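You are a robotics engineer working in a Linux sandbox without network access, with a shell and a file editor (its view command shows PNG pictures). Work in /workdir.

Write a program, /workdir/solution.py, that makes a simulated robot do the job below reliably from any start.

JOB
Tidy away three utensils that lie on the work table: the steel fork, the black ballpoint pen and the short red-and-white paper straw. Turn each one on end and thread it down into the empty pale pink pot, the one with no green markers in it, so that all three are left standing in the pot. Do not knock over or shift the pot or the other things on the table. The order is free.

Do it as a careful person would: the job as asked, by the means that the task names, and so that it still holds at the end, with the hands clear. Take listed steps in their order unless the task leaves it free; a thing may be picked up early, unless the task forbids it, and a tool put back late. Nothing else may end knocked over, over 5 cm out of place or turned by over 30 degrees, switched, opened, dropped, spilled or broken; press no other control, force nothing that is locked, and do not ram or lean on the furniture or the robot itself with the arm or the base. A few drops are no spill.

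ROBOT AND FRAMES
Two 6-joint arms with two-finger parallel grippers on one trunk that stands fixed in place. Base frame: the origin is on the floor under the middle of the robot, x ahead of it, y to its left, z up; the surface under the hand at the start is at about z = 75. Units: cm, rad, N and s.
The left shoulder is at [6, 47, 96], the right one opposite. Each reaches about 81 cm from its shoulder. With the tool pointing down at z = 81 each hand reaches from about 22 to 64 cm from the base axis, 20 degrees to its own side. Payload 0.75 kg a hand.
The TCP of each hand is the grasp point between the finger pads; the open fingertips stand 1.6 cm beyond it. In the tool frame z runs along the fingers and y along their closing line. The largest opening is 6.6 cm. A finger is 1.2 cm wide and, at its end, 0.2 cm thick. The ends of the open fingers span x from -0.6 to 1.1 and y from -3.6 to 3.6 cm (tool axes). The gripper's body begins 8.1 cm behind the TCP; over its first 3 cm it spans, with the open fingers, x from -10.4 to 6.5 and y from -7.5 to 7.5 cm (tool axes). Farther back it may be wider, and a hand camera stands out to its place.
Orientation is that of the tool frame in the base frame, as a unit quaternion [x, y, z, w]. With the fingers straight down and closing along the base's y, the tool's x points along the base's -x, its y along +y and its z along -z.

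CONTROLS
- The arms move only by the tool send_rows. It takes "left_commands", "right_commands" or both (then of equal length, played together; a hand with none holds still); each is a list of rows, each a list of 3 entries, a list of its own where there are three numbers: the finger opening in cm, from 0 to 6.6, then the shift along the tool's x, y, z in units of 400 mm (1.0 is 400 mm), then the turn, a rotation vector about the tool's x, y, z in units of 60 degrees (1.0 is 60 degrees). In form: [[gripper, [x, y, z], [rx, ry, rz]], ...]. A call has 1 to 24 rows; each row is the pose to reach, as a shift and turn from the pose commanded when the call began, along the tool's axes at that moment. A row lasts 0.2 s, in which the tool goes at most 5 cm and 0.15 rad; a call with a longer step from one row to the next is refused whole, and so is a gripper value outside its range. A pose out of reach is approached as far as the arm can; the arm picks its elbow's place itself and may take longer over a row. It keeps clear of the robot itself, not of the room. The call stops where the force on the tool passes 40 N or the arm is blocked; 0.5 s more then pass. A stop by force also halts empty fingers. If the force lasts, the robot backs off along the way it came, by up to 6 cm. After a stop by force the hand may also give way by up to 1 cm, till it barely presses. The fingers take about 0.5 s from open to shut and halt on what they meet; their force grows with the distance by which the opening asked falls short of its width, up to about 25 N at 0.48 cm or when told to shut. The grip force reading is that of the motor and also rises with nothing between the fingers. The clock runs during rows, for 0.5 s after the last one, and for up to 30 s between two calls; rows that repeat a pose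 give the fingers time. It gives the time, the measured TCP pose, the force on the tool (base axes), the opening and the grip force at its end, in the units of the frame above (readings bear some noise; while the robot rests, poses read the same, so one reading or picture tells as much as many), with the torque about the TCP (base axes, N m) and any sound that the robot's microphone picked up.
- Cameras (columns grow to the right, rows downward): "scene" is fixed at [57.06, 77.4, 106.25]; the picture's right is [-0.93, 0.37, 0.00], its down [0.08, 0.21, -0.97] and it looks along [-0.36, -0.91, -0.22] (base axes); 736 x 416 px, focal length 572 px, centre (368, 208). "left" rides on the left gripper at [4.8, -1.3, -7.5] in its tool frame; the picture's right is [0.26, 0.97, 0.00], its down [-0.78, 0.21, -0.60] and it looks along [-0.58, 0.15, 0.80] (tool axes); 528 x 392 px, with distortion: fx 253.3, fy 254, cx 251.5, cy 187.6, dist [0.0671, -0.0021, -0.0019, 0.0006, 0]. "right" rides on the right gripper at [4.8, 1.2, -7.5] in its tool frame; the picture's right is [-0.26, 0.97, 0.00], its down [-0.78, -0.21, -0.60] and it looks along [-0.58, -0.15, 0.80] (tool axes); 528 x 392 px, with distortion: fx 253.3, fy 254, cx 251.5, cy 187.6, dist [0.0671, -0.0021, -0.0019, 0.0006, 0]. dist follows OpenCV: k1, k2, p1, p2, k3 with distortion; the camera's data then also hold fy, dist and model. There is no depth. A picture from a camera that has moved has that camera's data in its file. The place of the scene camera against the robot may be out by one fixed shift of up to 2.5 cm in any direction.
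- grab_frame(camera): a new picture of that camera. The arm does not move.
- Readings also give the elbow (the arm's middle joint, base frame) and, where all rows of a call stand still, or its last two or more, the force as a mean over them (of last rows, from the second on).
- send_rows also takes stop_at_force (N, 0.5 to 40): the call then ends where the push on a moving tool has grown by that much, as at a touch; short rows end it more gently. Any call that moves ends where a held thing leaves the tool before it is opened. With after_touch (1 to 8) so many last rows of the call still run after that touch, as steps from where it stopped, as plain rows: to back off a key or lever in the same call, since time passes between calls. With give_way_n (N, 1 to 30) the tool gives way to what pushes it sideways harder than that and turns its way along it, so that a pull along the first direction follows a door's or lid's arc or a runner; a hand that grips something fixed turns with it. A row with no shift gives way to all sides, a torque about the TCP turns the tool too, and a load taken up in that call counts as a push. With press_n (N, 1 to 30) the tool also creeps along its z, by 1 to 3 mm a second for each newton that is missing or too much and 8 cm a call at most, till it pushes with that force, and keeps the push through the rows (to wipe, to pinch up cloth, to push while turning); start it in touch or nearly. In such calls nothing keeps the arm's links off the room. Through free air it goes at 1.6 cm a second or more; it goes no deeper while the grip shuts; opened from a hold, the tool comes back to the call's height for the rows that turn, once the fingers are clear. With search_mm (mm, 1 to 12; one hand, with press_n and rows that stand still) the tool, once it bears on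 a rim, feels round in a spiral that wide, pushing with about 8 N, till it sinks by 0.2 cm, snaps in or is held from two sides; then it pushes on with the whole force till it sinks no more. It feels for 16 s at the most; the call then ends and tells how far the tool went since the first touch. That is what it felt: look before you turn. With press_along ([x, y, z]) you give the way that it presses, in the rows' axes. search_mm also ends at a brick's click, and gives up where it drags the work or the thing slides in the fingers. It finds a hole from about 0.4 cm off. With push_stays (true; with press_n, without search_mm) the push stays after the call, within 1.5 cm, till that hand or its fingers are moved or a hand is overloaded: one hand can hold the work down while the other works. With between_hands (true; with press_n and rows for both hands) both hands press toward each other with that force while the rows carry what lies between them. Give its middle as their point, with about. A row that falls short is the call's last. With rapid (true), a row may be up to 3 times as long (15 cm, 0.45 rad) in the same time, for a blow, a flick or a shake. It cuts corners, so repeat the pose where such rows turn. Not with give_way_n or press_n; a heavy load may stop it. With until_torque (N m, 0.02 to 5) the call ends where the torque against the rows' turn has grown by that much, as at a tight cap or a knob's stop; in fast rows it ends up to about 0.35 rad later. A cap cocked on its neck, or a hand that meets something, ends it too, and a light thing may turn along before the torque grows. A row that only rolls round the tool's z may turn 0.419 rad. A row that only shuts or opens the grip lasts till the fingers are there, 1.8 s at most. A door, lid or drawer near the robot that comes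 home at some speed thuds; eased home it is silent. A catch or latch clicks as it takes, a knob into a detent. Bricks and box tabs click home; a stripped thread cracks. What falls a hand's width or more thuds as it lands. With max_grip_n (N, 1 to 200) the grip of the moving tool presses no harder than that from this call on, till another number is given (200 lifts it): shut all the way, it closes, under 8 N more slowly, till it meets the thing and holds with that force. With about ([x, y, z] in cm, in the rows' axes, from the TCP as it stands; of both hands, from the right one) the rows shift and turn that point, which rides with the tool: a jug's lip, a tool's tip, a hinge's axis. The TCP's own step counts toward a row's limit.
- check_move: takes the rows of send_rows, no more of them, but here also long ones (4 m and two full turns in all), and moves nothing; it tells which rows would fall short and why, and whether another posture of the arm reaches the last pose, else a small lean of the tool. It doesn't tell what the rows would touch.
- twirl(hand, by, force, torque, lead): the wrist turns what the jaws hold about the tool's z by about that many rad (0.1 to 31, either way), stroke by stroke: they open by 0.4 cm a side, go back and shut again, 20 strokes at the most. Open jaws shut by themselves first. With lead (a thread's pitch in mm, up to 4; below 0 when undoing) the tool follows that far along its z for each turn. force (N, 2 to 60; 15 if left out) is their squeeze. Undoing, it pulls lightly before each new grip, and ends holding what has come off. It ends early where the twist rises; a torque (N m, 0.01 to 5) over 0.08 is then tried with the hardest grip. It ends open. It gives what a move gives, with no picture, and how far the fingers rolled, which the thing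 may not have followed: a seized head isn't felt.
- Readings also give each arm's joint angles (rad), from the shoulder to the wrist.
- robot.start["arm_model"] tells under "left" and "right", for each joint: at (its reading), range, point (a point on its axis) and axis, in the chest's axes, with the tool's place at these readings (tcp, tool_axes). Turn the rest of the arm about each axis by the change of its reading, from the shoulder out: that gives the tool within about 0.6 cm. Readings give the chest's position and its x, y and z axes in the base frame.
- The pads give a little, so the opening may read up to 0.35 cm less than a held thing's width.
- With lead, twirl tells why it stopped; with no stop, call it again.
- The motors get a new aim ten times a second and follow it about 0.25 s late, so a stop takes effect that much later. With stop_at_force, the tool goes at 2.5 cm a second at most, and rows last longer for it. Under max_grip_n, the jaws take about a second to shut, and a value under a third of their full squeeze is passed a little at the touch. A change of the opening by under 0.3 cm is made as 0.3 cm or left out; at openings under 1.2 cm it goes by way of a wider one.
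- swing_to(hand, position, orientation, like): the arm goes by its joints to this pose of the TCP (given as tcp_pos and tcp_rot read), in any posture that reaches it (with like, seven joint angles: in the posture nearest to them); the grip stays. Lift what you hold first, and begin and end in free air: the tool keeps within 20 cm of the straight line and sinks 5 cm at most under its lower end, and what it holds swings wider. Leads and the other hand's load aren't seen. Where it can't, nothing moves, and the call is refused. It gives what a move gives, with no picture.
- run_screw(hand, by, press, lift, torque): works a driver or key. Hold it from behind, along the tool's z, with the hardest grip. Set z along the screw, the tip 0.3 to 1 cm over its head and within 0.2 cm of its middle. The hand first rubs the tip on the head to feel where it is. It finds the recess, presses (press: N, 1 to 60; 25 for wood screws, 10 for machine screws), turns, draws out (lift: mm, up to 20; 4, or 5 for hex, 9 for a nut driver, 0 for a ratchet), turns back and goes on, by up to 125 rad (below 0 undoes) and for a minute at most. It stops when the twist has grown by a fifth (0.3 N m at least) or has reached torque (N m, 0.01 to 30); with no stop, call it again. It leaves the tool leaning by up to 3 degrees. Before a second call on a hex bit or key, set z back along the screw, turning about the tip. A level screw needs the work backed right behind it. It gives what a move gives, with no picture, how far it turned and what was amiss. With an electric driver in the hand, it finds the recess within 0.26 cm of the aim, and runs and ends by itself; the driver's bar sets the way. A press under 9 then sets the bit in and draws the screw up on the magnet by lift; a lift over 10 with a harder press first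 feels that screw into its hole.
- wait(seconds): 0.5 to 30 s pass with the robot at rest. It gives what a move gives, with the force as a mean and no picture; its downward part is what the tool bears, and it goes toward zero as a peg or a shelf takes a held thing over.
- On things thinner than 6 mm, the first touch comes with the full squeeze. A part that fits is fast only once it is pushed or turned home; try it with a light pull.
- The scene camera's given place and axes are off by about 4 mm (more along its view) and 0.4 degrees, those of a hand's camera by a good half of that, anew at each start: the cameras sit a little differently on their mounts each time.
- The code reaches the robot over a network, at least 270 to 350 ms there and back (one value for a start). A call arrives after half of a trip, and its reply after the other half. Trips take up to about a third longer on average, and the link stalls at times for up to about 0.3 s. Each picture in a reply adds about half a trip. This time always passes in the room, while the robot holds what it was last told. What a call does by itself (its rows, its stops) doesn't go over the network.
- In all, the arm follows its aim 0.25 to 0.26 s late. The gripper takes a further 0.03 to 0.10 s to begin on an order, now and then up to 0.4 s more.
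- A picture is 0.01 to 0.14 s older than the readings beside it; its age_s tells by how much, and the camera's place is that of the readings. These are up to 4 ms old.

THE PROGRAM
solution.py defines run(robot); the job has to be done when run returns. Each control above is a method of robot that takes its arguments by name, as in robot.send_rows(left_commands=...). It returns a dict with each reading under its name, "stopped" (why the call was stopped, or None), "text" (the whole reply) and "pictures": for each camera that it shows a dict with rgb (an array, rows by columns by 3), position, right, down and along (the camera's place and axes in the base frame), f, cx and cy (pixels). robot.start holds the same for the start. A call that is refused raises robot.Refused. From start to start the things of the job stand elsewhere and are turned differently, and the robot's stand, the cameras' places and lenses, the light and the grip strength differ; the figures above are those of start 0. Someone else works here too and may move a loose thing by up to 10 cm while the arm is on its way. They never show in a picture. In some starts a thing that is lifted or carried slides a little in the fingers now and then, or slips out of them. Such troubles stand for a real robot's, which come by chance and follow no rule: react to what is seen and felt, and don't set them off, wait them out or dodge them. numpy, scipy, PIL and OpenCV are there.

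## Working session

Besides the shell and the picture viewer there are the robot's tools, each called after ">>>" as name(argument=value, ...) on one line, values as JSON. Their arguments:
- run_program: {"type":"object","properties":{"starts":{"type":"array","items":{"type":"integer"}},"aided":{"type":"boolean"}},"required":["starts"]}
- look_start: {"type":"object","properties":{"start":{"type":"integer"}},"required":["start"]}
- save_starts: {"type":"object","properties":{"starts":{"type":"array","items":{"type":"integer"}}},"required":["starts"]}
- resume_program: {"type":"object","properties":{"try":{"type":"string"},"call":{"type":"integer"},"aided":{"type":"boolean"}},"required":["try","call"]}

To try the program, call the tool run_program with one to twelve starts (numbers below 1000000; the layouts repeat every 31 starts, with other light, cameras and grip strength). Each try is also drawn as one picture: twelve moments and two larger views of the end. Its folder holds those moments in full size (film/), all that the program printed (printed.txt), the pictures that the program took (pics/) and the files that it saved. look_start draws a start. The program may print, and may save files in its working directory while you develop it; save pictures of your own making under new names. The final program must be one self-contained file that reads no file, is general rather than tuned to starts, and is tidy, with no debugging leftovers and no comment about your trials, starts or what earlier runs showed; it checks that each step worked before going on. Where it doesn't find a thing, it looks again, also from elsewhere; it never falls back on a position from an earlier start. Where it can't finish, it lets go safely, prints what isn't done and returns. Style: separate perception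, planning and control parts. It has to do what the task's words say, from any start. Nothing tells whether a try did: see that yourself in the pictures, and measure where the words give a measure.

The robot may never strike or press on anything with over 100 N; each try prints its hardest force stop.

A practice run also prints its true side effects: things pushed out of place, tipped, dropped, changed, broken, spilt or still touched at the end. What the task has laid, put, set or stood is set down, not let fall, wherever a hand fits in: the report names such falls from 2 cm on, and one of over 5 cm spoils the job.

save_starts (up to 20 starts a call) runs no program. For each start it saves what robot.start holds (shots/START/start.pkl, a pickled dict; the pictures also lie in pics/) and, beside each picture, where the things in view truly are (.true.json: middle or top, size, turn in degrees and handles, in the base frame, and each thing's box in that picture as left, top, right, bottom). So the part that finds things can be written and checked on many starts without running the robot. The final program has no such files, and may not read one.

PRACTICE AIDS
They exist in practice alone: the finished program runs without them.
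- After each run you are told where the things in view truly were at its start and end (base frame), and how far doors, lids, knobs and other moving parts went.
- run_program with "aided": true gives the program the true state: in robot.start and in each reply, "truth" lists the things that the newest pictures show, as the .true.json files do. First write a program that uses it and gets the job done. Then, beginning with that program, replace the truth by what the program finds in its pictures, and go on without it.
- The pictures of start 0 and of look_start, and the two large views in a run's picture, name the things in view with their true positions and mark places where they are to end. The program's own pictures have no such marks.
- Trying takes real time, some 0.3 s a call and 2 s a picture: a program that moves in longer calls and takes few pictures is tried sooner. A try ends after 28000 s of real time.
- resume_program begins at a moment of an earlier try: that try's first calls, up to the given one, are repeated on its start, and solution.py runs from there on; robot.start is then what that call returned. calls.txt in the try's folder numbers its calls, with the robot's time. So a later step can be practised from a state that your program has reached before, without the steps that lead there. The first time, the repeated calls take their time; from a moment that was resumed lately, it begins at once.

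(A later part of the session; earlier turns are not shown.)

>>> run_program(starts=[340,341,342,343,344,345,346,347,348,349,350])

```text
start 340: the program ran to its end; ended at 337 s after 152 calls; force stops 0; side effects: fork was dropped, not set down; picture: runs/040_start340/film.png
truly, at the start (base frame, cm): fork middle [33.0, -30.8, 75.8], turned -45.0 degrees; pot top [37.3, -3.3, 75.7], turned -19.0 degrees; ballpoint pen middle [47.6, 8.9, 75.4], turned 178.0 degrees; paper straw middle [57.1, -29.1, 75.6], turned -137.0 degrees; record card middle [43.3, -34.2, 75.1], turned -133.0 degrees; pen pot middle [37.3, -3.3, 79.4], turned -19.0 degrees; jigger middle [50.9, -44.2, 79.3], turned -135.0 degrees; instruction card middle [56.4, -26.3, 75.2], turned -135.0 degrees; scent menu middle [57.3, -26.2, 75.1], turned -136.0 degrees; scent strip middle [61.7, -34.7, 75.2], turned 50.0 degrees; metal sheet middle [60.6, -21.9, 75.0], turned -134.0 degrees; spray button middle [34.0, -61.4, 85.4], slid to -0.0 (shut 0.0, open 0.4); wipe sachet middle [47.8, -52.5, 75.1], turned 127.0 degrees; crumpled tissue middle [55.7, -49.0, 76.3]; spray head middle [34.0, -61.4, 80.1], turned -95.0 degrees; scent strip middle [64.3, -38.5, 75.0], turned 53.0 degrees
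truly, at the end (base frame, cm): fork middle [46.1, -13.9, 75.8], turned 79.0 degrees; pot top [37.3, -3.3, 75.7], turned -19.0 degrees; ballpoint pen middle [36.6, -4.9, 82.3], turned -94.0 degrees; paper straw middle [38.7, -2.7, 80.6], turned 20.0 degrees; spray button middle [34.0, -61.4, 85.4], slid to -0.0 (shut 0.0, open 0.4); spray head middle [34.0, -61.4, 80.1], turned -95.0 degrees; spray bottle middle [34.0, -61.4, 79.0], turned -95.0 degrees; jigger middle [50.9, -44.2, 79.3], turned -135.0 degrees; wipe sachet middle [47.8, -52.5, 75.1], turned 127.0 degrees; scent strip middle [23.6, -73.0, 78.3], turned -165.0 degrees; record card middle [43.3, -34.2, 75.1], turned -133.0 degrees; dish with the black cherry strip middle [28.8, -72.7, 76.5], turned -135.0 degrees; scent strip middle [25.4, -75.2, 77.9], turned -145.0 degrees; scent strip middle [26.2, -76.4, 78.0], turned -142.0 degrees; crumpled tissue middle [55.7, -49.0, 76.3]; scent strip middle [29.1, -75.3, 75.5], turned -157.0 degrees
truly, parts that move: spray button slides from 0 (shut) to 4 (open) mm: -0 at the start, -0 to -0 on the way, -0 at the end
fork: the right arm was stopped: stopped in row 6 (right hand): the held thing left the tool; the commanded pose is now the measured one
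fork: the right arm was stopped: stopped in row 24 (right hand): the held thing left the tool; the commanded pose is now the measured one
All three stand in the pot.

start 341: the program ran to its end; ended at 276 s after 128 calls; force stops 0; side effects: none; picture: runs/040_start341/film.png
truly, at the start (base frame, cm): fork middle [45.1, -8.5, 75.8], turned 0.0 degrees; pot top [28.2, 10.5, 75.7], turned 129.0 degrees; ballpoint pen middle [26.6, 24.7, 75.4], turned 39.0 degrees; paper straw middle [54.4, 9.0, 75.6], turned 28.0 degrees; pen pot middle [28.2, 10.5, 79.4], turned 129.0 degrees; ink pad middle [51.0, 52.5, 75.8], turned -90.0 degrees; used glove middle [54.1, 24.8, 76.4]; scent menu middle [57.0, 24.7, 75.1], turned -88.0 degrees; record card middle [54.8, -3.6, 75.1], turned -88.0 degrees; rubber stamp middle [44.5, 63.5, 78.9], turned -90.0 degrees; metal sheet middle [58.3, 17.4, 75.0], turned -89.0 degrees; instruction card middle [58.5, 11.3, 75.2], turned -90.0 degrees; scent menu middle [59.0, 12.0, 75.1], turned -91.0 degrees; gift card middle [56.0, 64.5, 75.0], turned -86.0 degrees; mixing glass middle [74.1, 24.6, 83.2], turned -90.0 degrees; putty lump middle [73.5, 44.4, 75.8], turned -34.0 degrees
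truly, at the end (base frame, cm): fork middle [30.0, 12.4, 82.9], turned -130.0 degrees; pot top [28.2, 10.5, 75.7], turned 129.0 degrees; ballpoint pen middle [30.1, 9.9, 82.8], turned 7.0 degrees; paper straw middle [29.2, 8.7, 80.7], turned 162.0 degrees; rubber stamp middle [44.5, 63.5, 78.9], turned -90.0 degrees; ink pad middle [51.0, 52.5, 75.8], turned -90.0 degrees; dial middle [47.0, 72.5, 79.8], turned to 0.0 degrees (shut 0.0, open 355.0); kitchen timer middle [47.0, 72.5, 76.7], turned -90.0 degrees; gift card middle [56.0, 64.5, 75.0], turned -86.0 degrees
truly, parts that move: dial turns from 0 (shut) to 355 (open) degrees: 0 at the start, 0 to 0 on the way, 0 at the end; spray button slides from 0 (shut) to 4 (open) mm: -0 at the start, -0 to -0 on the way, -0 at the end
All three stand in the pot.

start 342: the program ran to its end; ended at 259 s after 128 calls; force stops 0; side effects: none; picture: runs/040_start342/film.png
truly, at the start (base frame, cm): fork middle [45.1, -3.5, 75.8], turned 0.0 degrees; pot top [34.0, 10.4, 75.7], turned 180.0 degrees; ballpoint pen middle [30.9, 38.4, 75.4], turned -63.0 degrees; paper straw middle [58.0, 12.3, 75.6], turned 174.0 degrees; pen pot middle [34.0, 10.4, 79.4], turned 180.0 degrees; used glove middle [54.1, 29.8, 76.4]; scent menu middle [57.0, 29.7, 75.1], turned -88.0 degrees; metal sheet middle [58.3, 22.4, 75.0], turned -89.0 degrees; ink pad middle [51.0, 57.5, 75.8], turned -90.0 degrees; scent menu middle [59.0, 17.0, 75.1], turned -91.0 degrees; instruction card middle [58.5, 16.3, 75.2], turned -90.0 degrees; record card middle [54.8, 1.4, 75.1], turned -88.0 degrees; mixing glass middle [74.1, 29.6, 83.2], turned -90.0 degrees; rubber stamp middle [44.5, 68.5, 78.9], turned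 -90.0 degrees
truly, at the end (base frame, cm): fork middle [35.8, 10.8, 83.4], turned -164.0 degrees; pot top [34.0, 10.4, 75.7], turned 180.0 degrees; ballpoint pen middle [35.6, 10.9, 82.3], turned 2.0 degrees; paper straw middle [34.6, 10.0, 80.3], turned -5.0 degrees; rubber stamp middle [44.5, 68.5, 78.9], turned -90.0 degrees; ink pad middle [51.0, 57.5, 75.8], turned -90.0 degrees; metal sheet middle [57.9, -58.8, 75.1], turned -93.0 degrees; used glove middle [54.2, 29.7, 76.4]
truly, parts that move: dial turns from 0 (shut) to 355 (open) degrees: 0 at the start, 0 to 0 on the way, 0 at the end; spray button slides from 0 (shut) to 4 (open) mm: -0 at the start, -0 to -0 on the way, -0 at the end
All three stand in the pot.

start 343: the program ran to its end; ended at 279 s after 131 calls; force stops 0; side effects: none; picture: runs/040_start343/film.png
truly, at the start (base frame, cm): fork middle [45.1, -8.5, 75.8], turned 0.0 degrees; pot top [27.0, 16.5, 75.7], turned 3.0 degrees; ballpoint pen middle [34.1, 39.7, 75.4], turned -61.0 degrees; paper straw middle [57.0, 15.8, 75.6], turned 16.0 degrees; pen pot middle [27.0, 16.5, 79.4], turned 3.0 degrees; record card middle [54.8, -3.6, 75.1], turned -88.0 degrees; instruction card middle [58.5, 11.3, 75.2], turned -90.0 degrees; scent menu middle [59.0, 12.0, 75.1], turned -91.0 degrees; metal sheet middle [58.3, 17.4, 75.0], turned -89.0 degrees; jigger middle [67.3, -5.2, 79.3], turned -90.0 degrees; used glove middle [54.1, 24.8, 76.4]; scent strip middle [68.2, 9.1, 75.2], turned 95.0 degrees; scent menu middle [57.0, 24.7, 75.1], turned -88.0 degrees; wipe sachet middle [70.9, -13.3, 75.1], turned 172.0 degrees; crumpled tissue middle [74.0, -5.2, 76.3]; spray button middle [67.5, -29.4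, 85.4], slid to -0.0 (shut 0.0, open 0.4)
truly, at the end (base frame, cm): fork middle [26.4, 19.0, 82.9], turned -87.0 degrees; pot top [27.0, 16.5, 75.7], turned 3.0 degrees; ballpoint pen middle [28.7, 17.0, 82.3], turned -10.0 degrees; paper straw middle [28.4, 15.8, 80.6], turned 167.0 degrees; rubber stamp middle [44.5, 63.5, 78.9], turned -90.0 degrees; ink pad middle [51.0, 52.5, 75.8], turned -90.0 degrees; dial middle [47.0, 72.5, 79.8], turned to 0.0 degrees (shut 0.0, open 355.0); kitchen timer middle [47.0, 72.5, 76.7], turned -90.0 degrees; pen pot middle [27.0, 16.5, 79.4], turned 3.0 degrees; gift card middle [56.0, 64.5, 75.0], turned -86.0 degrees; candle jar middle [63.9, -55.1, 79.8], turned -20.0 degrees
truly, parts that move: spray button slides from 0 (shut) to 4 (open) mm: -0 at the start, -0 to -0 on the way, -0 at the end; dial turns from 0 (shut) to 355 (open) degrees: 0 at the start, 0 to 0 on the way, 0 at the end
All three stand in the pot.

start 344: the program ran to its end; ended at 366 s after 161 calls; force stops 0; side effects: none; picture: runs/040_start344/film.png
truly, at the start (base frame, cm): fork middle [45.1, -3.5, 75.8], turned 0.0 degrees; pot top [37.9, 4.2, 75.7], turned 90.0 degrees; ballpoint pen middle [30.1, 43.4, 75.4], turned 7.0 degrees; paper straw middle [54.0, 15.9, 75.6], turned -150.0 degrees; pen pot middle [37.9, 4.2, 79.4], turned 90.0 degrees; used glove middle [54.1, 29.8, 76.4]; ink pad middle [51.0, 57.5, 75.8], turned -90.0 degrees; scent menu middle [57.0, 29.7, 75.1], turned -88.0 degrees; record card middle [54.8, 1.4, 75.1], turned -88.0 degrees; metal sheet middle [58.3, 22.4, 75.0], turned -89.0 degrees; rubber stamp middle [44.5, 68.5, 78.9], turned -90.0 degrees; scent menu middle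 [59.0, 17.0, 75.1], turned -91.0 degrees; jigger middle [67.3, -0.3, 79.3], turned -90.0 degrees; instruction card middle [58.5, 16.3, 75.2], turned -90.0 degrees; spray button middle [67.5, -24.4, 85.4], slid to -0.0 (shut 0.0, open 0.4); mixing glass middle [74.1, 29.6, 83.2], turned -90.0 degrees
truly, at the end (base frame, cm): fork middle [38.1, 1.5, 83.0], turned 109.0 degrees; pot top [37.9, 4.2, 75.7], turned 90.0 degrees; ballpoint pen middle [39.5, 3.1, 82.4], turned -6.0 degrees; paper straw middle [38.7, 4.3, 80.3], turned 5.0 degrees; rubber stamp middle [44.5, 68.5, 78.9], turned -90.0 degrees; ink pad middle [51.0, 57.5, 75.8], turned -90.0 degrees; dial middle [47.0, 77.5, 79.8], turned to 0.0 degrees (shut 0.0, open 355.0); metal sheet middle [57.9, -58.8, 75.1], turned -93.0 degrees; kitchen timer middle [47.0, 77.5, 76.7], turned -90.0 degrees; used glove middle [54.2, 29.8, 76.4]
truly, parts that move: spray button slides from 0 (shut) to 4 (open) mm: -0 at the start, -0 to -0 on the way, -0 at the end; dial turns from 0 (shut) to 355 (open) degrees: 0 at the start, 0 to 0 on the way, 0 at the end
fork: it seems to have been moved
All three stand in the pot.

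start 345: the program ran to its end; ended at 284 s after 133 calls; force stops 0; side effects: none; picture: runs/040_start345/film.png
truly, at the start (base frame, cm): fork middle [45.1, -8.5, 75.8], turned 0.0 degrees; pot top [28.4, 0.6, 75.7], turned 109.0 degrees; ballpoint pen middle [35.6, 34.3, 75.4], turned 178.0 degrees; paper straw middle [60.4, 12.4, 75.6], turned 64.0 degrees; pen pot middle [28.4, 0.6, 79.4], turned 109.0 degrees; record card middle [54.8, -3.6, 75.1], turned -88.0 degrees; used glove middle [54.1, 24.8, 76.4]; instruction card middle [58.5, 11.3, 75.2], turned -90.0 degrees; scent menu middle [59.0, 12.0, 75.1], turned -91.0 degrees; jigger middle [67.3, -5.2, 79.3], turned -90.0 degrees; scent menu middle [57.0, 24.7, 75.1], turned -88.0 degrees; ink pad middle [51.0, 52.5, 75.8], turned -90.0 degrees; metal sheet middle [58.3, 17.4, 75.0], turned -89.0 degrees; spray button middle [67.5, -29.4, 85.4], slid to -0.0 (shut 0.0, open 0.4); scent strip middle [68.2, 9.1, 75.2], turned 95.0 degrees; rubber stamp middle [44.5, 63.5, 78.9], turned -90.0 degrees
truly, at the end (base frame, cm): fork middle [27.9, 3.1, 82.9], turned -89.0 degrees; pot top [28.4, 0.6, 75.7], turned 109.0 degrees; ballpoint pen middle [30.1, 1.6, 82.4], turned -2.0 degrees; paper straw middle [29.2, -0.6, 80.5], turned -92.0 degrees; ink pad middle [51.0, 52.5, 75.8], turned -90.0 degrees
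truly, parts that move: spray button slides from 0 (shut) to 4 (open) mm: -0 at the start, -0 to -0 on the way, -0 at the end; dial turns from 0 (shut) to 355 (open) degrees: 0 at the start, 0 to 0 on the way, 0 at the end
All three stand in the pot.

start 346: the program ran to its end; ended at 263 s after 120 calls; force stops 0; side effects: none; picture: runs/040_start346/film.png
truly, at the start (base frame, cm): fork middle [45.1, -3.5, 75.8], turned 0.0 degrees; pot top [37.9, 14.2, 75.7], turned 69.0 degrees; ballpoint pen middle [35.0, 41.1, 75.4], turned 9.0 degrees; paper straw middle [55.9, 16.1, 75.6], turned -165.0 degrees; pen pot middle [37.9, 14.2, 79.4], turned 69.0 degrees; used glove middle [54.1, 29.8, 76.4]; record card middle [54.8, 1.4, 75.1], turned -88.0 degrees; scent menu middle [57.0, 29.7, 75.1], turned -88.0 degrees; metal sheet middle [58.3, 22.4, 75.0], turned -89.0 degrees; scent menu middle [59.0, 17.0, 75.1], turned -91.0 degrees; instruction card middle [58.5, 16.3, 75.2], turned -90.0 degrees; ink pad middle [51.0, 57.5, 75.8], turned -90.0 degrees; mixing glass middle [74.1, 29.6, 83.2], turned -90.0 degrees; jigger middle [67.3, -0.3, 79.3], turned -90.0 degrees; rubber stamp middle [44.5, 68.5, 78.9], turned -90.0 degrees; scent strip middle [68.2, 14.1, 75.2], turned 95.0 degrees
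truly, at the end (base frame, cm): fork middle [39.7, 13.9, 83.4], turned 179.0 degrees; pot top [37.9, 14.2, 75.7], turned 69.0 degrees; ballpoint pen middle [39.7, 13.9, 82.4], turned -179.0 degrees; paper straw middle [39.1, 14.8, 80.5], turned 1.0 degrees; rubber stamp middle [44.5, 68.5, 78.9], turned -90.0 degrees; ink pad middle [51.0, 57.5, 75.8], turned -90.0 degrees; dial middle [47.0, 77.5, 79.8], turned to 0.0 degrees (shut 0.0, open 355.0); metal sheet middle [57.9, -58.8, 75.1], turned -93.0 degrees; kitchen timer middle [47.0, 77.5, 76.7], turned -90.0 degrees; used glove middle [54.4, 29.0, 76.4]; candle jar middle [63.9, -50.1, 79.8], turned -20.0 degrees
truly, parts that move: dial turns from 0 (shut) to 355 (open) degrees: 0 at the start, 0 to 0 on the way, 0 at the end; spray button slides from 0 (shut) to 4 (open) mm: -0 at the start, -0 to -0 on the way, -0 at the end
All three stand in the pot.

start 347: the program ran to its end; ended at 284 s after 129 calls; force stops 0; side effects: none; picture: runs/040_start347/film.png
truly, at the start (base frame, cm): fork middle [45.1, -18.5, 75.8], turned 0.0 degrees; pot top [24.7, -3.8, 75.7], turned -131.0 degrees; ballpoint pen middle [26.8, 10.2, 75.4], turned 145.0 degrees; paper straw middle [53.1, -0.9, 75.6], turned -46.0 degrees; pen pot middle [24.7, -3.8, 79.4], turned -131.0 degrees; record card middle [54.8, -13.6, 75.1], turned -88.0 degrees; used glove middle [54.1, 14.8, 76.4]; spray button middle [67.5, -39.4, 85.4], slid to -0.0 (shut 0.0, open 0.4); jigger middle [67.3, -15.3, 79.3], turned -90.0 degrees; spray head middle [67.5, -39.4, 80.1], turned -50.0 degrees; scent menu middle [57.0, 14.7, 75.1], turned -88.0 degrees; instruction card middle [58.5, 1.3, 75.2], turned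 -90.0 degrees; metal sheet middle [58.3, 7.4, 75.0], turned -89.0 degrees
truly, at the end (base frame, cm): fork middle [27.3, -3.8, 82.9], turned 168.0 degrees; pot top [24.7, -3.8, 75.7], turned -131.0 degrees; ballpoint pen middle [26.1, -5.0, 82.3], turned 165.0 degrees; paper straw middle [24.5, -5.4, 80.3], turned 167.0 degrees
truly, parts that move: spray button slides from 0 (shut) to 4 (open) mm: -0 at the start, -0 to -0 on the way, -0 at the end; dial turns from 0 (shut) to 355 (open) degrees: 0 at the start, 0 to 0 on the way, 0 at the end; kitchen scale tare button slides from 0 (shut) to 2 (open) mm: -0 at the start, -0 to -0 on the way, -0 at the end
All three stand in the pot.

start 348: the program ran to its end; ended at 249 s after 122 calls; force stops 0; side effects: none; picture: runs/040_start348/film.png
truly, at the start (base frame, cm): fork middle [45.1, -3.5, 75.8], turned 0.0 degrees; pot top [35.6, 18.8, 75.7], turned -18.0 degrees; ballpoint pen middle [22.7, 29.8, 75.4], turned -125.0 degrees; paper straw middle [63.3, 14.9, 75.6], turned 124.0 degrees; metal sheet middle [57.9, -58.8, 75.1], turned -93.0 degrees; pen pot middle [35.6, 18.8, 79.4], turned -18.0 degrees; used glove middle [54.1, 29.8, 76.4]; scent menu middle [57.0, 29.7, 75.1], turned -88.0 degrees; candle jar middle [63.9, -50.1, 79.8], turned -20.0 degrees; ink pad middle [51.0, 57.5, 75.8], turned -90.0 degrees; metal sheet middle [58.3, 22.4, 75.0], turned -89.0 degrees; scent menu middle [59.0, 17.0, 75.1], turned -91.0 degrees; instruction card middle [58.5, 16.3, 75.2], turned -90.0 degrees; rubber stamp middle [44.5, 68.5, 78.9], turned -90.0 degrees; mixing glass middle [74.1, 29.6, 83.2], turned -90.0 degrees; scent strip middle [68.3, -39.9, 78.3], turned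 -120.0 degrees
truly, at the end (base frame, cm): fork middle [38.0, 17.8, 82.9], turned 152.0 degrees; pot top [35.6, 18.8, 75.7], turned -17.0 degrees; ballpoint pen middle [35.5, 21.1, 82.6], turned -133.0 degrees; paper straw middle [37.2, 19.0, 80.6], turned 7.0 degrees; pen pot middle [35.6, 18.8, 79.4], turned -17.0 degrees; metal sheet middle [57.9, -58.8, 75.1], turned -93.0 degrees; used glove middle [54.2, 29.7, 76.4]
truly, parts that move: dial turns from 0 (shut) to 355 (open) degrees: 0 at the start, 0 to 0 on the way, 0 at the end; spray button slides from 0 (shut) to 4 (open) mm: -0 at the start, -0 to -0 on the way, -0 at the end
All three stand in the pot.

start 349: the program ran to its end; ended at 293 s after 133 calls; force stops 0; side effects: none; picture: runs/040_start349/film.png
truly, at the start (base frame, cm): fork middle [45.1, -13.5, 75.8], turned 0.0 degrees; pot top [24.3, 2.6, 75.7], turned 100.0 degrees; ballpoint pen middle [37.0, 16.1, 75.4], turned 41.0 degrees; paper straw middle [58.7, 4.9, 75.6], turned 48.0 degrees; record card middle [54.8, -8.6, 75.1], turned -88.0 degrees; pen pot middle [24.3, 2.6, 79.4], turned 100.0 degrees; jigger middle [67.3, -10.2, 79.3], turned -90.0 degrees; instruction card middle [58.5, 6.3, 75.2], turned -90.0 degrees; scent menu middle [59.0, 7.0, 75.1], turned -91.0 degrees; used glove middle [54.1, 19.8, 76.4]; metal sheet middle [58.3, 12.4, 75.0], turned -89.0 degrees; scent menu middle [57.0, 19.7, 75.1], turned -88.0 degrees; scent strip middle [68.2, 4.1, 75.2], turned 95.0 degrees; spray button middle [67.5, -34.4, 85.4], slid to -0.0 (shut 0.0, open 0.4); wipe sachet middle [70.9, -18.3, 75.1], turned 172.0 degrees; spray head middle [67.5, -34.4, 80.1], turned -50.0 degrees
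truly, at the end (base frame, cm): fork middle [23.8, 5.1, 82.9], turned -73.0 degrees; pot top [24.3, 2.6, 75.7], turned 100.0 degrees; ballpoint pen middle [26.4, 2.8, 82.7], turned 44.0 degrees; paper straw middle [25.1, 3.9, 80.5], turned -146.0 degrees
truly, parts that move: spray button slides from 0 (shut) to 4 (open) mm: -0 at the start, -0 to -0 on the way, -0 at the end; dial turns from 0 (shut) to 355 (open) degrees: 0 at the start, 0 to 0 on the way, 0 at the end; kitchen scale tare button slides from 0 (shut) to 2 (open) mm: -0 at the start, -0 to -0 on the way, -0 at the end
All three stand in the pot.

start 350: the program ran to its end; ended at 316 s after 151 calls; force stops 0; side effects: none; picture: runs/040_start350/film.png
truly, at the start (base frame, cm): fork middle [45.1, -8.5, 75.8], turned 0.0 degrees; pot top [28.7, 3.3, 75.7], turned 96.0 degrees; ballpoint pen middle [38.1, 20.0, 75.4], turned -154.0 degrees; paper straw middle [62.3, 12.1, 75.6], turned -46.0 degrees; pen pot middle [28.7, 3.3, 79.4], turned 96.0 degrees; used glove middle [54.1, 24.8, 76.4]; scent menu middle [57.0, 24.7, 75.1], turned -88.0 degrees; metal sheet middle [58.3, 17.4, 75.0], turned -89.0 degrees; record card middle [54.8, -3.6, 75.1], turned -88.0 degrees; instruction card middle [58.5, 11.3, 75.2], turned -90.0 degrees; scent menu middle [59.0, 12.0, 75.1], turned -91.0 degrees; ink pad middle [51.0, 52.5, 75.8], turned -90.0 degrees; mixing glass middle [74.1, 24.6, 83.2], turned -90.0 degrees; jigger middle [67.3, -5.2, 79.3], turned -90.0 degrees; scent strip middle [68.2, 9.1, 75.2], turned 95.0 degrees; spray button middle [67.5, -29.4, 85.4], slid to -0.0 (shut 0.0, open 0.4)
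truly, at the end (base frame, cm): fork middle [27.9, 5.8, 83.0], turned -84.0 degrees; pot top [28.7, 3.3, 75.7], turned 96.0 degrees; ballpoint pen middle [30.4, 4.0, 82.4], turned -10.0 degrees; paper straw middle [29.8, 2.8, 80.5], turned 148.0 degrees; rubber stamp middle [44.5, 63.5, 78.9], turned -90.0 degrees; ink pad middle [51.0, 52.5, 75.8], turned -90.0 degrees; dial middle [47.0, 72.5, 79.8], turned to 0.0 degrees (shut 0.0, open 355.0); kitchen timer middle [47.0, 72.5, 76.7], turned -90.0 degrees; gift card middle [56.0, 64.5, 75.0], turned -86.0 degrees
truly, parts that move: spray button slides from 0 (shut) to 4 (open) mm: -0 at the start, -0 to -0 on the way, -0 at the end; dial turns from 0 (shut) to 355 (open) degrees: 0 at the start, 0 to 0 on the way, 0 at the end
fork: the right arm was stopped: stopped in row 6 (right hand): the held thing left the tool; the commanded pose is now the measured one
All three stand in the pot.
```

View /workdir/runs/040_start340/film.png

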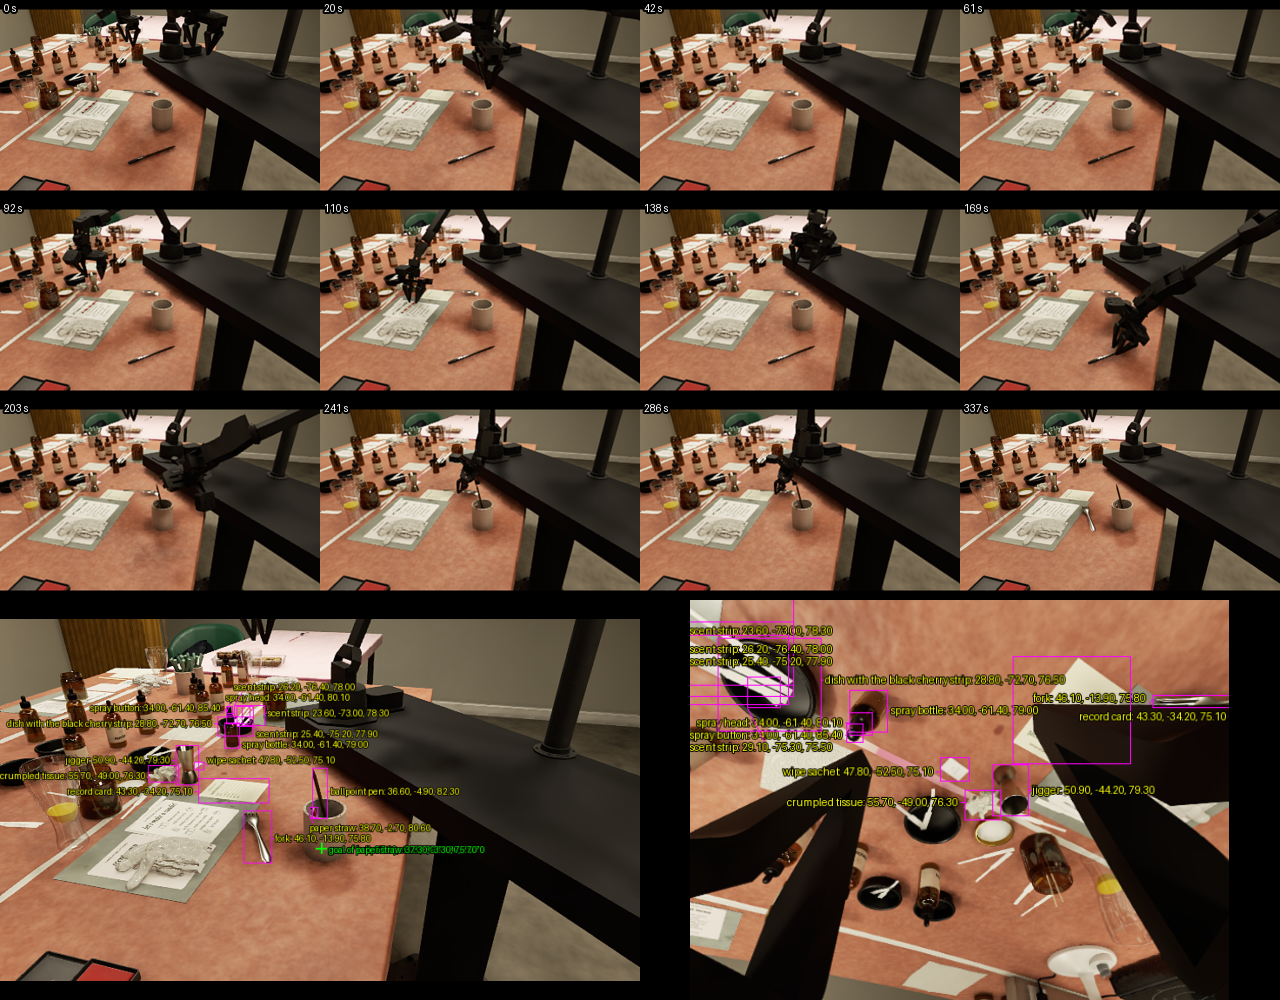

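```bash
cd /workdir && cat runs/040_start340/printed.txt; ls runs/040_start340; ls runs/040_start340/pics | tail -40; wc -l runs/040_start340/calls.txt; tail -75 runs/040_start340/calls.txt | cut -c1-260; ls src lib exp; cat build.sh
```

```text
fork: the right arm was stopped: stopped in row 6 (right hand): the held thing left the tool; the commanded pose is now the measured one
fork: the right arm was stopped: stopped in row 24 (right hand): the held thing left the tool; the commanded pose is now the measured one
All three stand in the pot.
calls.txt
film
film.png
pics
printed.txt
solution.py
045_right.json
045_right.png
048_right.json
048_right.png
051_right.json
051_right.png
055_right.json
055_right.png
073_right.json
073_right.png
081_right.json
081_right.png
085_right.json
085_right.png
089_left.json
089_left.png
092_left.json
092_left.png
111_left.json
111_left.png
118_left.json
118_left.png
122_left.json
122_left.png
127_right.json
127_right.png
130_right.json
130_right.png
150_right.json
150_right.png
155_right.json
155_right.png
176_right.json
176_right.png
178_right.json
178_right.png
180_right.json
180_right.png
184_left.json
184_left.png
152 runs/040_start340/calls.txt
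78 175.8 s send_rows
79 177.1 s send_rows
80 178.4 s send_rows
81 179.7 s send_rows
82 181.0 s send_rows
83 182.3 s send_rows
84 184.5 s send_rows
85 186.8 s send_rows
86 191.8 s send_rows
87 192.2 s grab_frame
88 195.3 s send_rows
89 198.2 s send_rows
90 200.2 s send_rows
91 202.9 s send_rows
92 205.0 s send_rows
93 205.3 s grab_frame
94 211.5 s send_rows
95 216.0 s send_rows
96 216.3 s grab_frame
97 223.5 s send_rows
98 225.5 s send_rows
99 229.0 s send_rows
100 229.4 s grab_frame
101 233.4 s send_rows
102 234.9 s send_rows
103 235.2 s grab_frame
104 237.3 s send_rows
105 238.6 s send_rows
106 239.9 s send_rows
107 241.2 s send_rows
108 242.4 s send_rows
109 243.7 s send_rows
110 245.0 s send_rows
111 246.8 s send_rows
112 248.0 s send_rows
113 249.3 s send_rows
114 250.6 s send_rows
115 252.9 s send_rows
116 255.3 s send_rows
117 257.4 s send_rows
118 260.5 s send_rows
119 261.6 s swing_to
120 264.6 s send_rows
121 265.1 s grab_frame
122 270.8 s send_rows
123 272.3 s send_rows
124 273.5 s send_rows
125 273.9 s grab_frame
126 276.0 s send_rows
127 277.2 s send_rows
128 278.6 s send_rows
129 279.9 s send_rows
130 281.2 s send_rows
131 282.4 s send_rows
132 283.7 s send_rows
133 285.0 s send_rows
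134 286.3 s send_rows
135 287.5 s send_rows
136 288.8 s send_rows
137 291.1 s send_rows
138 293.2 s send_rows
139 299.5 s send_rows
140 301.6 s send_rows
141 302.9 s send_rows
142 304.0 s swing_to
143 306.9 s send_rows
144 307.2 s grab_frame
145 310.6 s send_rows
146 311.0 s grab_frame
147 316.6 s send_rows
148 316.9 s grab_frame
149 323.2 s send_rows
150 328.5 s send_rows
151 328.9 s grab_frame
152 336.7 s send_rows
exp:
cant.py
dev.py
drops.py
e1.py
e2.py
e3.py
e4.py
e5.py
fork.py
fork2.py
fork3.py
fork4.py
rim.py
truth.py
watch.py

lib:
ba_test.py
base.py
data.py
ed.py
ends.py
fit_fr.py
fit_off.py
fric.py
fric2.py
plan2.py
plan3.py
plan_test.py
scenes.py
summ.py
t1.py
t10.py
t11.py
t12.py
t13.py
t14.py
t15.py
t16.py
t17.py
t18.py
t19.py
t2.py
t20.py
t21.py
t22.py
t23.py
t24.py
t25.py
t26.py
t27.py
t28.py
t3.py
t30.py
t31.py
t32.py
t33.py
t34.py
t35.py
t36.py
t37.py
t38.py
t39.py
t4.py
t40.py
t41.py
t42.py
t5.py
t6.py
t7.py
t8.py
t9.py

src:
a_head.py
b_map.py
c_find.py
d_plan.py
e_control.py
f_job.py
#!/bin/sh
cd /workdir; cat src/a_head.py src/b_map.py src/c_find.py src/d_plan.py src/e_control.py src/f_job.py $* > solution.py; python -c "import solution"; rm -f notes.txt; wc -l solution.py
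```

```bash
cd /workdir && cat src/f_job.py
```

```text
# ============================================================================
# The job
# ============================================================================

TROUBLES = (Setback, ArithmeticError, ValueError, cv2.error)     # a fit on a bad picture may break down


class Job:
    ORDER = (STRAW, PEN, FORK)      # the shortest first, while the fingers still have room at the rim
    TRIES = 5
    PARK = (28, 50, 106, 0, 0)      # x, y, z, facing and lean in degrees, for the left hand
    SURVEY = ((32, 42, 104, 0, -15), (32, 22, 104, 0, -20), (32, 3, 103, 0, -10), (44, 8, 101, -20, 5),
              (46, 22, 100, -90, -10), (42, 30, 102, -170, -30), (44, 24, 100, 80, -15))
    SURVEY_SHIFTS = ((0, 0), (5, 7), (-3, -5))

    def __init__(self, robot):
        arms = {side: Kinematics(robot.start, side) for side in SIDES}
        self.table = TableMap(robot.start, arms)
        self.hands = {side: Hand(robot, side, self.table) for side in SIDES}
        self.scene = Scene()
        self.planner = Planner(self.table, self.scene)
        self.out = set(SIDES)       # hands that are not parked
        self.leads = {}             # by kind: places that are worth a close look
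        self.doubted = {}           # by kind: a place that looked empty from between the fingers
        self.laid = {}              # by kind: where a hand has just set it down
        self.origins = {}           # by kind: where it was first taken up
        self.stowed = set()         # kinds that have been seen standing in the pot
        self.fallen_at_pot = set()  # kinds that left the fingers close to the pot
        self.first_views = []       # of the table as it was found
        self.sweeps = 0

    # ---- getting about ----

    @staticmethod
    def station(side, x, y, z, facing, lean):
        mirror = 1 if side == "left" else -1
        return Pose(np.array([x, mirror * y, z], float), tool_axes(mirror * rad(facing), rad(lean)))

    def park(self, side):
        if side in self.out:
            hand = self.hands[side]
            hand.follow(self.planner.route(side, hand.pose, self.station(side, *self.PARK)))
            self.out.discard(side)

    def go(self, side, goal, floor=None):
        """Take one hand to a pose, with the other one parked."""
        for other in self.out - {side}:
            self.park(other)
        self.out.add(side)
        hand = self.hands[side]
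        hand.follow(self.planner.route(side, hand.pose, goal, hand.cargo, floor), step=2.5 if hand.cargo else 3.5)

    # ---- looking ----

    def look_from(self, side, pose, search=0.9):
        self.hands[side].opening = OPEN
        self.go(side, pose)
        return self.hands[side].picture(search)

    def looks(self, point, side=None, facing=None, swings=(0, 70), **options):
        """Close views of a point, each from somewhere else; that hand and that direction first."""
        side = side or SIDES[int(point[1] < 0)]
        sides = sorted(SIDES, key=lambda other: other != side)
        for side, swing in itertools.product(sides, swings):
            angle = self.planner.outward(side, point) if facing is None else facing
            pose = self.planner.look(side, point, angle + rad(swing), **options)
            if pose is not None:
                yield self.look_from(side, pose)

    def survey(self):
        """Look the whole table over, each time from other places, and note what may be where."""
        dx, dy = self.SURVEY_SHIFTS[self.sweeps % len(self.SURVEY_SHIFTS)]
        views = [self.look_from(side, self.station(side, x + dx, y + dy, *rest), 0.9 if self.sweeps else 5.0)
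                 for side in SIDES for x, y, *rest in self.SURVEY]
        if not self.sweeps:
            self.table.rebuild()
            self.first_views = views
        self.sweeps += 1
        leads = {kind: [rod for _, rod in self.sight_lying(kind, views)[:4]]
                 for kind in self.ORDER if kind not in self.stowed}
        self.scene.lying = {kind: rods[0] for kind, rods in leads.items() if rods}
        centres = [self.scene.pot] * (self.scene.pot is not None) + [centre for _, centre in find_pot(views)]
        if not any(self.sight_pot(view, centre) for centre in centres
                   for view in itertools.islice(self.looks_into(centre), 2)):
            raise Setback("the empty pot was not found")
        self.scene.set_clutter(*find_clutter(views))
        self.leads = leads

    def sight_lying(self, kind, views, near=None):
        """Sightings of a utensil at different places, the best first; after a mishap it may rest on any side."""
        upset = kind in self.origins and kind not in self.laid
        kinds = (FORK, *FALLEN_FORKS) if kind == FORK and upset else (kind,)
        sightings = [entry for way in kinds for entry in find_lying(way, views, near)]
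        kept = []
        for fit, rod in sorted(sightings, key=lambda entry: -entry[0]):
            if (all(np.linalg.norm(rod.middle - other.middle) > 2.5 for _, other in kept)
                    and not self.is_look_alike(fit, rod, views)):
                kept.append((fit, rod))
        return kept

    def is_look_alike(self, fit, rod, views):
        """Whether a sighting is of what stands in the pot, or of what was there while the utensil lay elsewhere."""
        if rod.kind.on_edge and all(self.scene.hides(rod, view.camera.p) for view in views):
            return True
        origin = self.origins.get(rod.kind, rod)
        return origin.distance(rod.middle) > 3 and refine_lying(rod, self.first_views)[0] > 0.55 * fit

    def looks_into(self, centre, side=None, facing=None):
        """Views of a pot: one from straight above, the others aslant."""
        yield from itertools.islice(self.looks(centre, side, facing, tilts=(0, 15, 30, 45)), 1)
        yield from self.looks(centre, side, facing, swings=(60, -60), tilts=(20, 35, 5), distances=(26, 31))

    def sight_pot(self, view, near):
        """Bring the pot's place up to date if the view shows it."""
        sightings = find_pot([view], near)
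        if not sightings or sightings[0][0] < SURE:
            return False
        self.scene.move_pot(sightings[0][1])
        return True

    def inspect_pot(self, kind, wanted=PROVEN, side=None, facing=None):
        """Look into the pot from several sides and note who stands there: that utensil and those before it."""
        needed = {**dict.fromkeys(self.stowed, LIKELY), kind: wanted}
        sights = []
        for view in itertools.islice(self.looks_into(self.scene.pot, side, facing), 4):
            if self.sight_pot(view, self.scene.pot):
                sights.append((view, self.scene.pot))
            if len(sights) > 1:
                sightings = [find_standing(other, sights) for other in needed]
                seen = {rod.kind: rod for fit, rod in sightings if fit > needed[rod.kind]}
                self.scene.standing.update(seen)
                self.stowed = set(seen)
                if len(seen) == len(needed):
                    break
        if len(sights) < 2:
            self.leads = {}
            raise Setback("the pot was not seen from two sides")
        return sights

    def search_pot(self, kind):
        """Look for a utensil that fell at the pot; gives a plan to fetch it if it lies across the rim."""
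        fit, rod = find_bridging(kind, self.inspect_pot(kind))
        if fit < BACKED:
            self.fallen_at_pot.discard(kind)
            return None
        self.stowed.discard(kind)
        self.scene.standing.pop(kind, None)
        self.scene.lying[kind] = rod
        plan = self.planner.fetch(rod)
        if plan is None:
            raise Setback("it lies across the pot's rim, where no hand can take it")
        return plan

    def confirm(self, rod):
        """A plan to fetch the utensil that close looks show at or near a place; or None."""
        kind = rod.kind
        for _ in range(4):
            plan = self.planner.fetch(rod)
            side, facing = (plan[0].side, azimuth(-plan[0].pose.R[:, 0])) if plan else (None, None)
            spot = rod.middle - 0.15 * kind.length * heading(facing) if plan else rod.middle
            view = next(self.looks(spot, side, facing), None)
            sightings = self.sight_lying(kind, [view], rod.middle) if view else []
            laid = self.laid.pop(kind, None)
            if not sightings:
                return None
            fit, seen = sightings[0]
            if np.linalg.norm(seen.middle - rod.middle) < 2.5 and (fit > SURE or laid):
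                self.scene.lying[kind] = seen if fit > SURE else laid
                return self.planner.fetch(self.scene.lying[kind])
            rod = seen
        return None

    def locate(self, kind):
        """A plan to fetch the utensil from where it lies now; None if it turns out to stand in the pot."""
        if not self.leads.get(kind):
            self.survey()
        if kind in self.fallen_at_pot:
            plan = self.search_pot(kind)
            if plan or kind in self.stowed:
                return plan
        while self.leads[kind]:
            plan = self.confirm(self.leads[kind].pop(0))
            if plan:
                self.leads[kind] = [self.scene.lying[kind]]
                return plan
        self.scene.lying.pop(kind, None)
        self.inspect_pot(kind, LIKELY if kind in self.scene.standing else PROVEN)
        if kind not in self.stowed:
            raise Setback("it was not found where a hand can take it")
        return None

    # ---- handling ----

    def take(self, grasp):
        hand, kind = self.hands[grasp.side], grasp.cargo.kind
        above = grasp.pose.shifted(2.2 * UP)
        hand.opening = kind.opening
        self.go(grasp.side, grasp.pose.shifted(4 * UP), floor=TABLE_Z + 6)
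        hand.line(above, step=1.0)
        hand.trim(above)
        rod, doubted = self.scene.lying[kind], self.doubted.pop(kind, None)
        looked_twice = doubted is not None and np.linalg.norm(doubted.middle - rod.middle) < 1
        if rod.foot[2] < POT_RIM_Z and not looked_twice and presence(rod, hand.picture()) < SURE:
            self.doubted[kind] = rod
            raise Setback("it seems to have been moved")
        if not self.touch_down(hand, grasp.pose):
            raise Setback("the fingers came down on something")
        along = grasp.cargo.footward
        miss = grasp.pose.apply(FINGERTIP) - hand.pose.apply(FINGERTIP)
        self.origins.setdefault(kind, rod)
        if not hand.clasp(grasp.cargo.shifted(along * (miss @ grasp.pose.R @ along)), grasp.pose):
            raise Setback("the fingers missed it")
        del self.scene.lying[kind]
        self.scene.standing.pop(kind, None)
        self.fallen_at_pot.discard(kind)
        hand.line(*self.planner.lift(hand.pose, hand.cargo), step=1.0)
        self.check_grip(hand)

    def touch_down(self, hand, pose):
        """Over cards the fingertips stay just clear, so as not to drag them."""
        tips = pose.apply([FINGERTIP + (0, y, 0) for y in (-2, 0, 2)])
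        return hand.touch_down(pose, hover=self.scene.covered(tips).any())

    @staticmethod
    def check_grip(hand):
        if not hand.holds():
            raise Setback("it is no longer between the fingers")

    def lay(self, hand, pose):
        """Set the utensil down flat on the table."""
        self.go(hand.side, pose.shifted(3 * UP), floor=TABLE_Z + 6)
        hand.trim(pose.shifted(3 * UP))
        held = hand.holds()
        self.touch_down(hand, pose)
        rod = hand.release(hand.cargo.kind.opening).on_table()
        self.scene.lying[rod.kind], self.leads[rod.kind] = rod, [rod]
        if held:
            self.laid[rod.kind] = rod
        hand.line(hand.pose.shifted(4 * UP), step=1.0)

    def sight_from_standoff(self, hand):
        """Carry the utensil upright to the pot and look where that is now; tells whether it was seen."""
        side, expected = hand.side, self.scene.pot
        move = self.planner.insertion(side, hand.cargo)
        for shift in ((0, 0, 0), (0, 7, 0), (0, -7, 0), (7, 0, 0), (-7, 0, 0)) if move else ():
            standoff = self.planner.standoff(side, move.pose, hand.cargo, expected + shift)
            if self.planner.slack(side, standoff) > 0:
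                self.go(side, standoff)
                self.check_grip(hand)
                if self.sight_pot(hand.picture(), expected):
                    return True
        return False

    def aim(self, hand):
        """The pose that threads the utensil into the pot, planned after a look at it."""
        for _ in range(3):
            expected = self.scene.pot
            if not self.sight_from_standoff(hand):
                break
            move = self.planner.insertion(hand.side, hand.cargo)
            if move and np.linalg.norm(self.scene.pot - expected) < 2:
                return move.pose
        raise Setback("no way into the pot was found")

    def thread(self, hand):
        """Thread the utensil down into the pot, let go, and see that it stands."""
        pose = self.aim(hand)
        mouth = self.planner.hover(pose, hand.cargo, POT_RIM_Z + 1.0)
        hand.line(self.planner.hover(pose, hand.cargo).shifted(1.0 * UP), mouth)
        hand.trim(mouth, hand.cargo.foot, 0.3)
        self.check_grip(hand)
        hand.line(pose, step=1.0)
        rod = hand.release()
        self.scene.standing[rod.kind] = rod
        self.leads[rod.kind] = []
        hand.line(hand.pose.shifted(-6 * pose.R[:, 2] + 2 * UP))
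        self.inspect_pot(rod.kind, BACKED, hand.side, azimuth(-pose.R[:, 0]))
        if rod.kind not in self.stowed:
            raise Setback("it is not seen standing in the pot")

    def stow(self, kind):
        """Put a utensil into the pot, or lay it where it is easier to take."""
        plan = self.locate(kind)
        if plan:
            grasp, set_down = plan
            self.take(grasp)
            if set_down:
                self.lay(self.hands[grasp.side], set_down)
            else:
                self.thread(self.hands[grasp.side])

    def recover(self, hand, let_go):
        """Back away upward, and lay down what is still held where it came from."""
        if hand.cargo and (hand.slipped or let_go):
            rod = hand.release()
            self.leads[rod.kind] = [rod.on_table()]
            if np.hypot(*(rod.middle - self.scene.pot)[:2]) < 15:
                self.fallen_at_pot.add(rod.kind)
        free = self.planner.clear_above(hand.side, hand.pose, hand.cargo)
        hand.nudge(hand.aim.shifted(free.p - hand.pose.p), step=1.5)
        hand.synchronise()
        if hand.cargo:
            self.lay(hand, hand.source)

    def attempt(self, what, action, *arguments):
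        """An action's result; or None after a setback, with the hands free and empty again."""
        try:
            return action(*arguments)
        except TROUBLES as trouble:
            print(f"{what}: {trouble}")
        for side in sorted(self.out):
            for last in (False, False, True):
                try:
                    self.recover(self.hands[side], let_go=last)
                    break
                except TROUBLES as trouble:
                    print(f"backing off: {trouble}")
        return None

    def park_both(self):
        for hand in sorted(self.hands.values(), key=lambda hand: -abs(hand.pose.p[1])):
            self.park(hand.side)
        return True

    def run(self):
        for hand in self.hands.values():
            hand.synchronise()
        self.attempt("parking", self.park_both)
        for kind, _ in itertools.product(self.ORDER * 2, range(self.TRIES)):
            if kind not in self.stowed:
                self.attempt(kind.name, self.stow, kind)
        for _ in range(2):
            if self.attempt("parking", self.park_both):
                break
        missing = [kind.name for kind in self.ORDER if kind not in self.stowed]
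        print(f"Not seen standing in the pot: {', '.join(missing)}." if missing else "All three stand in the pot.")


def run(robot):
    Job(robot).run()
```

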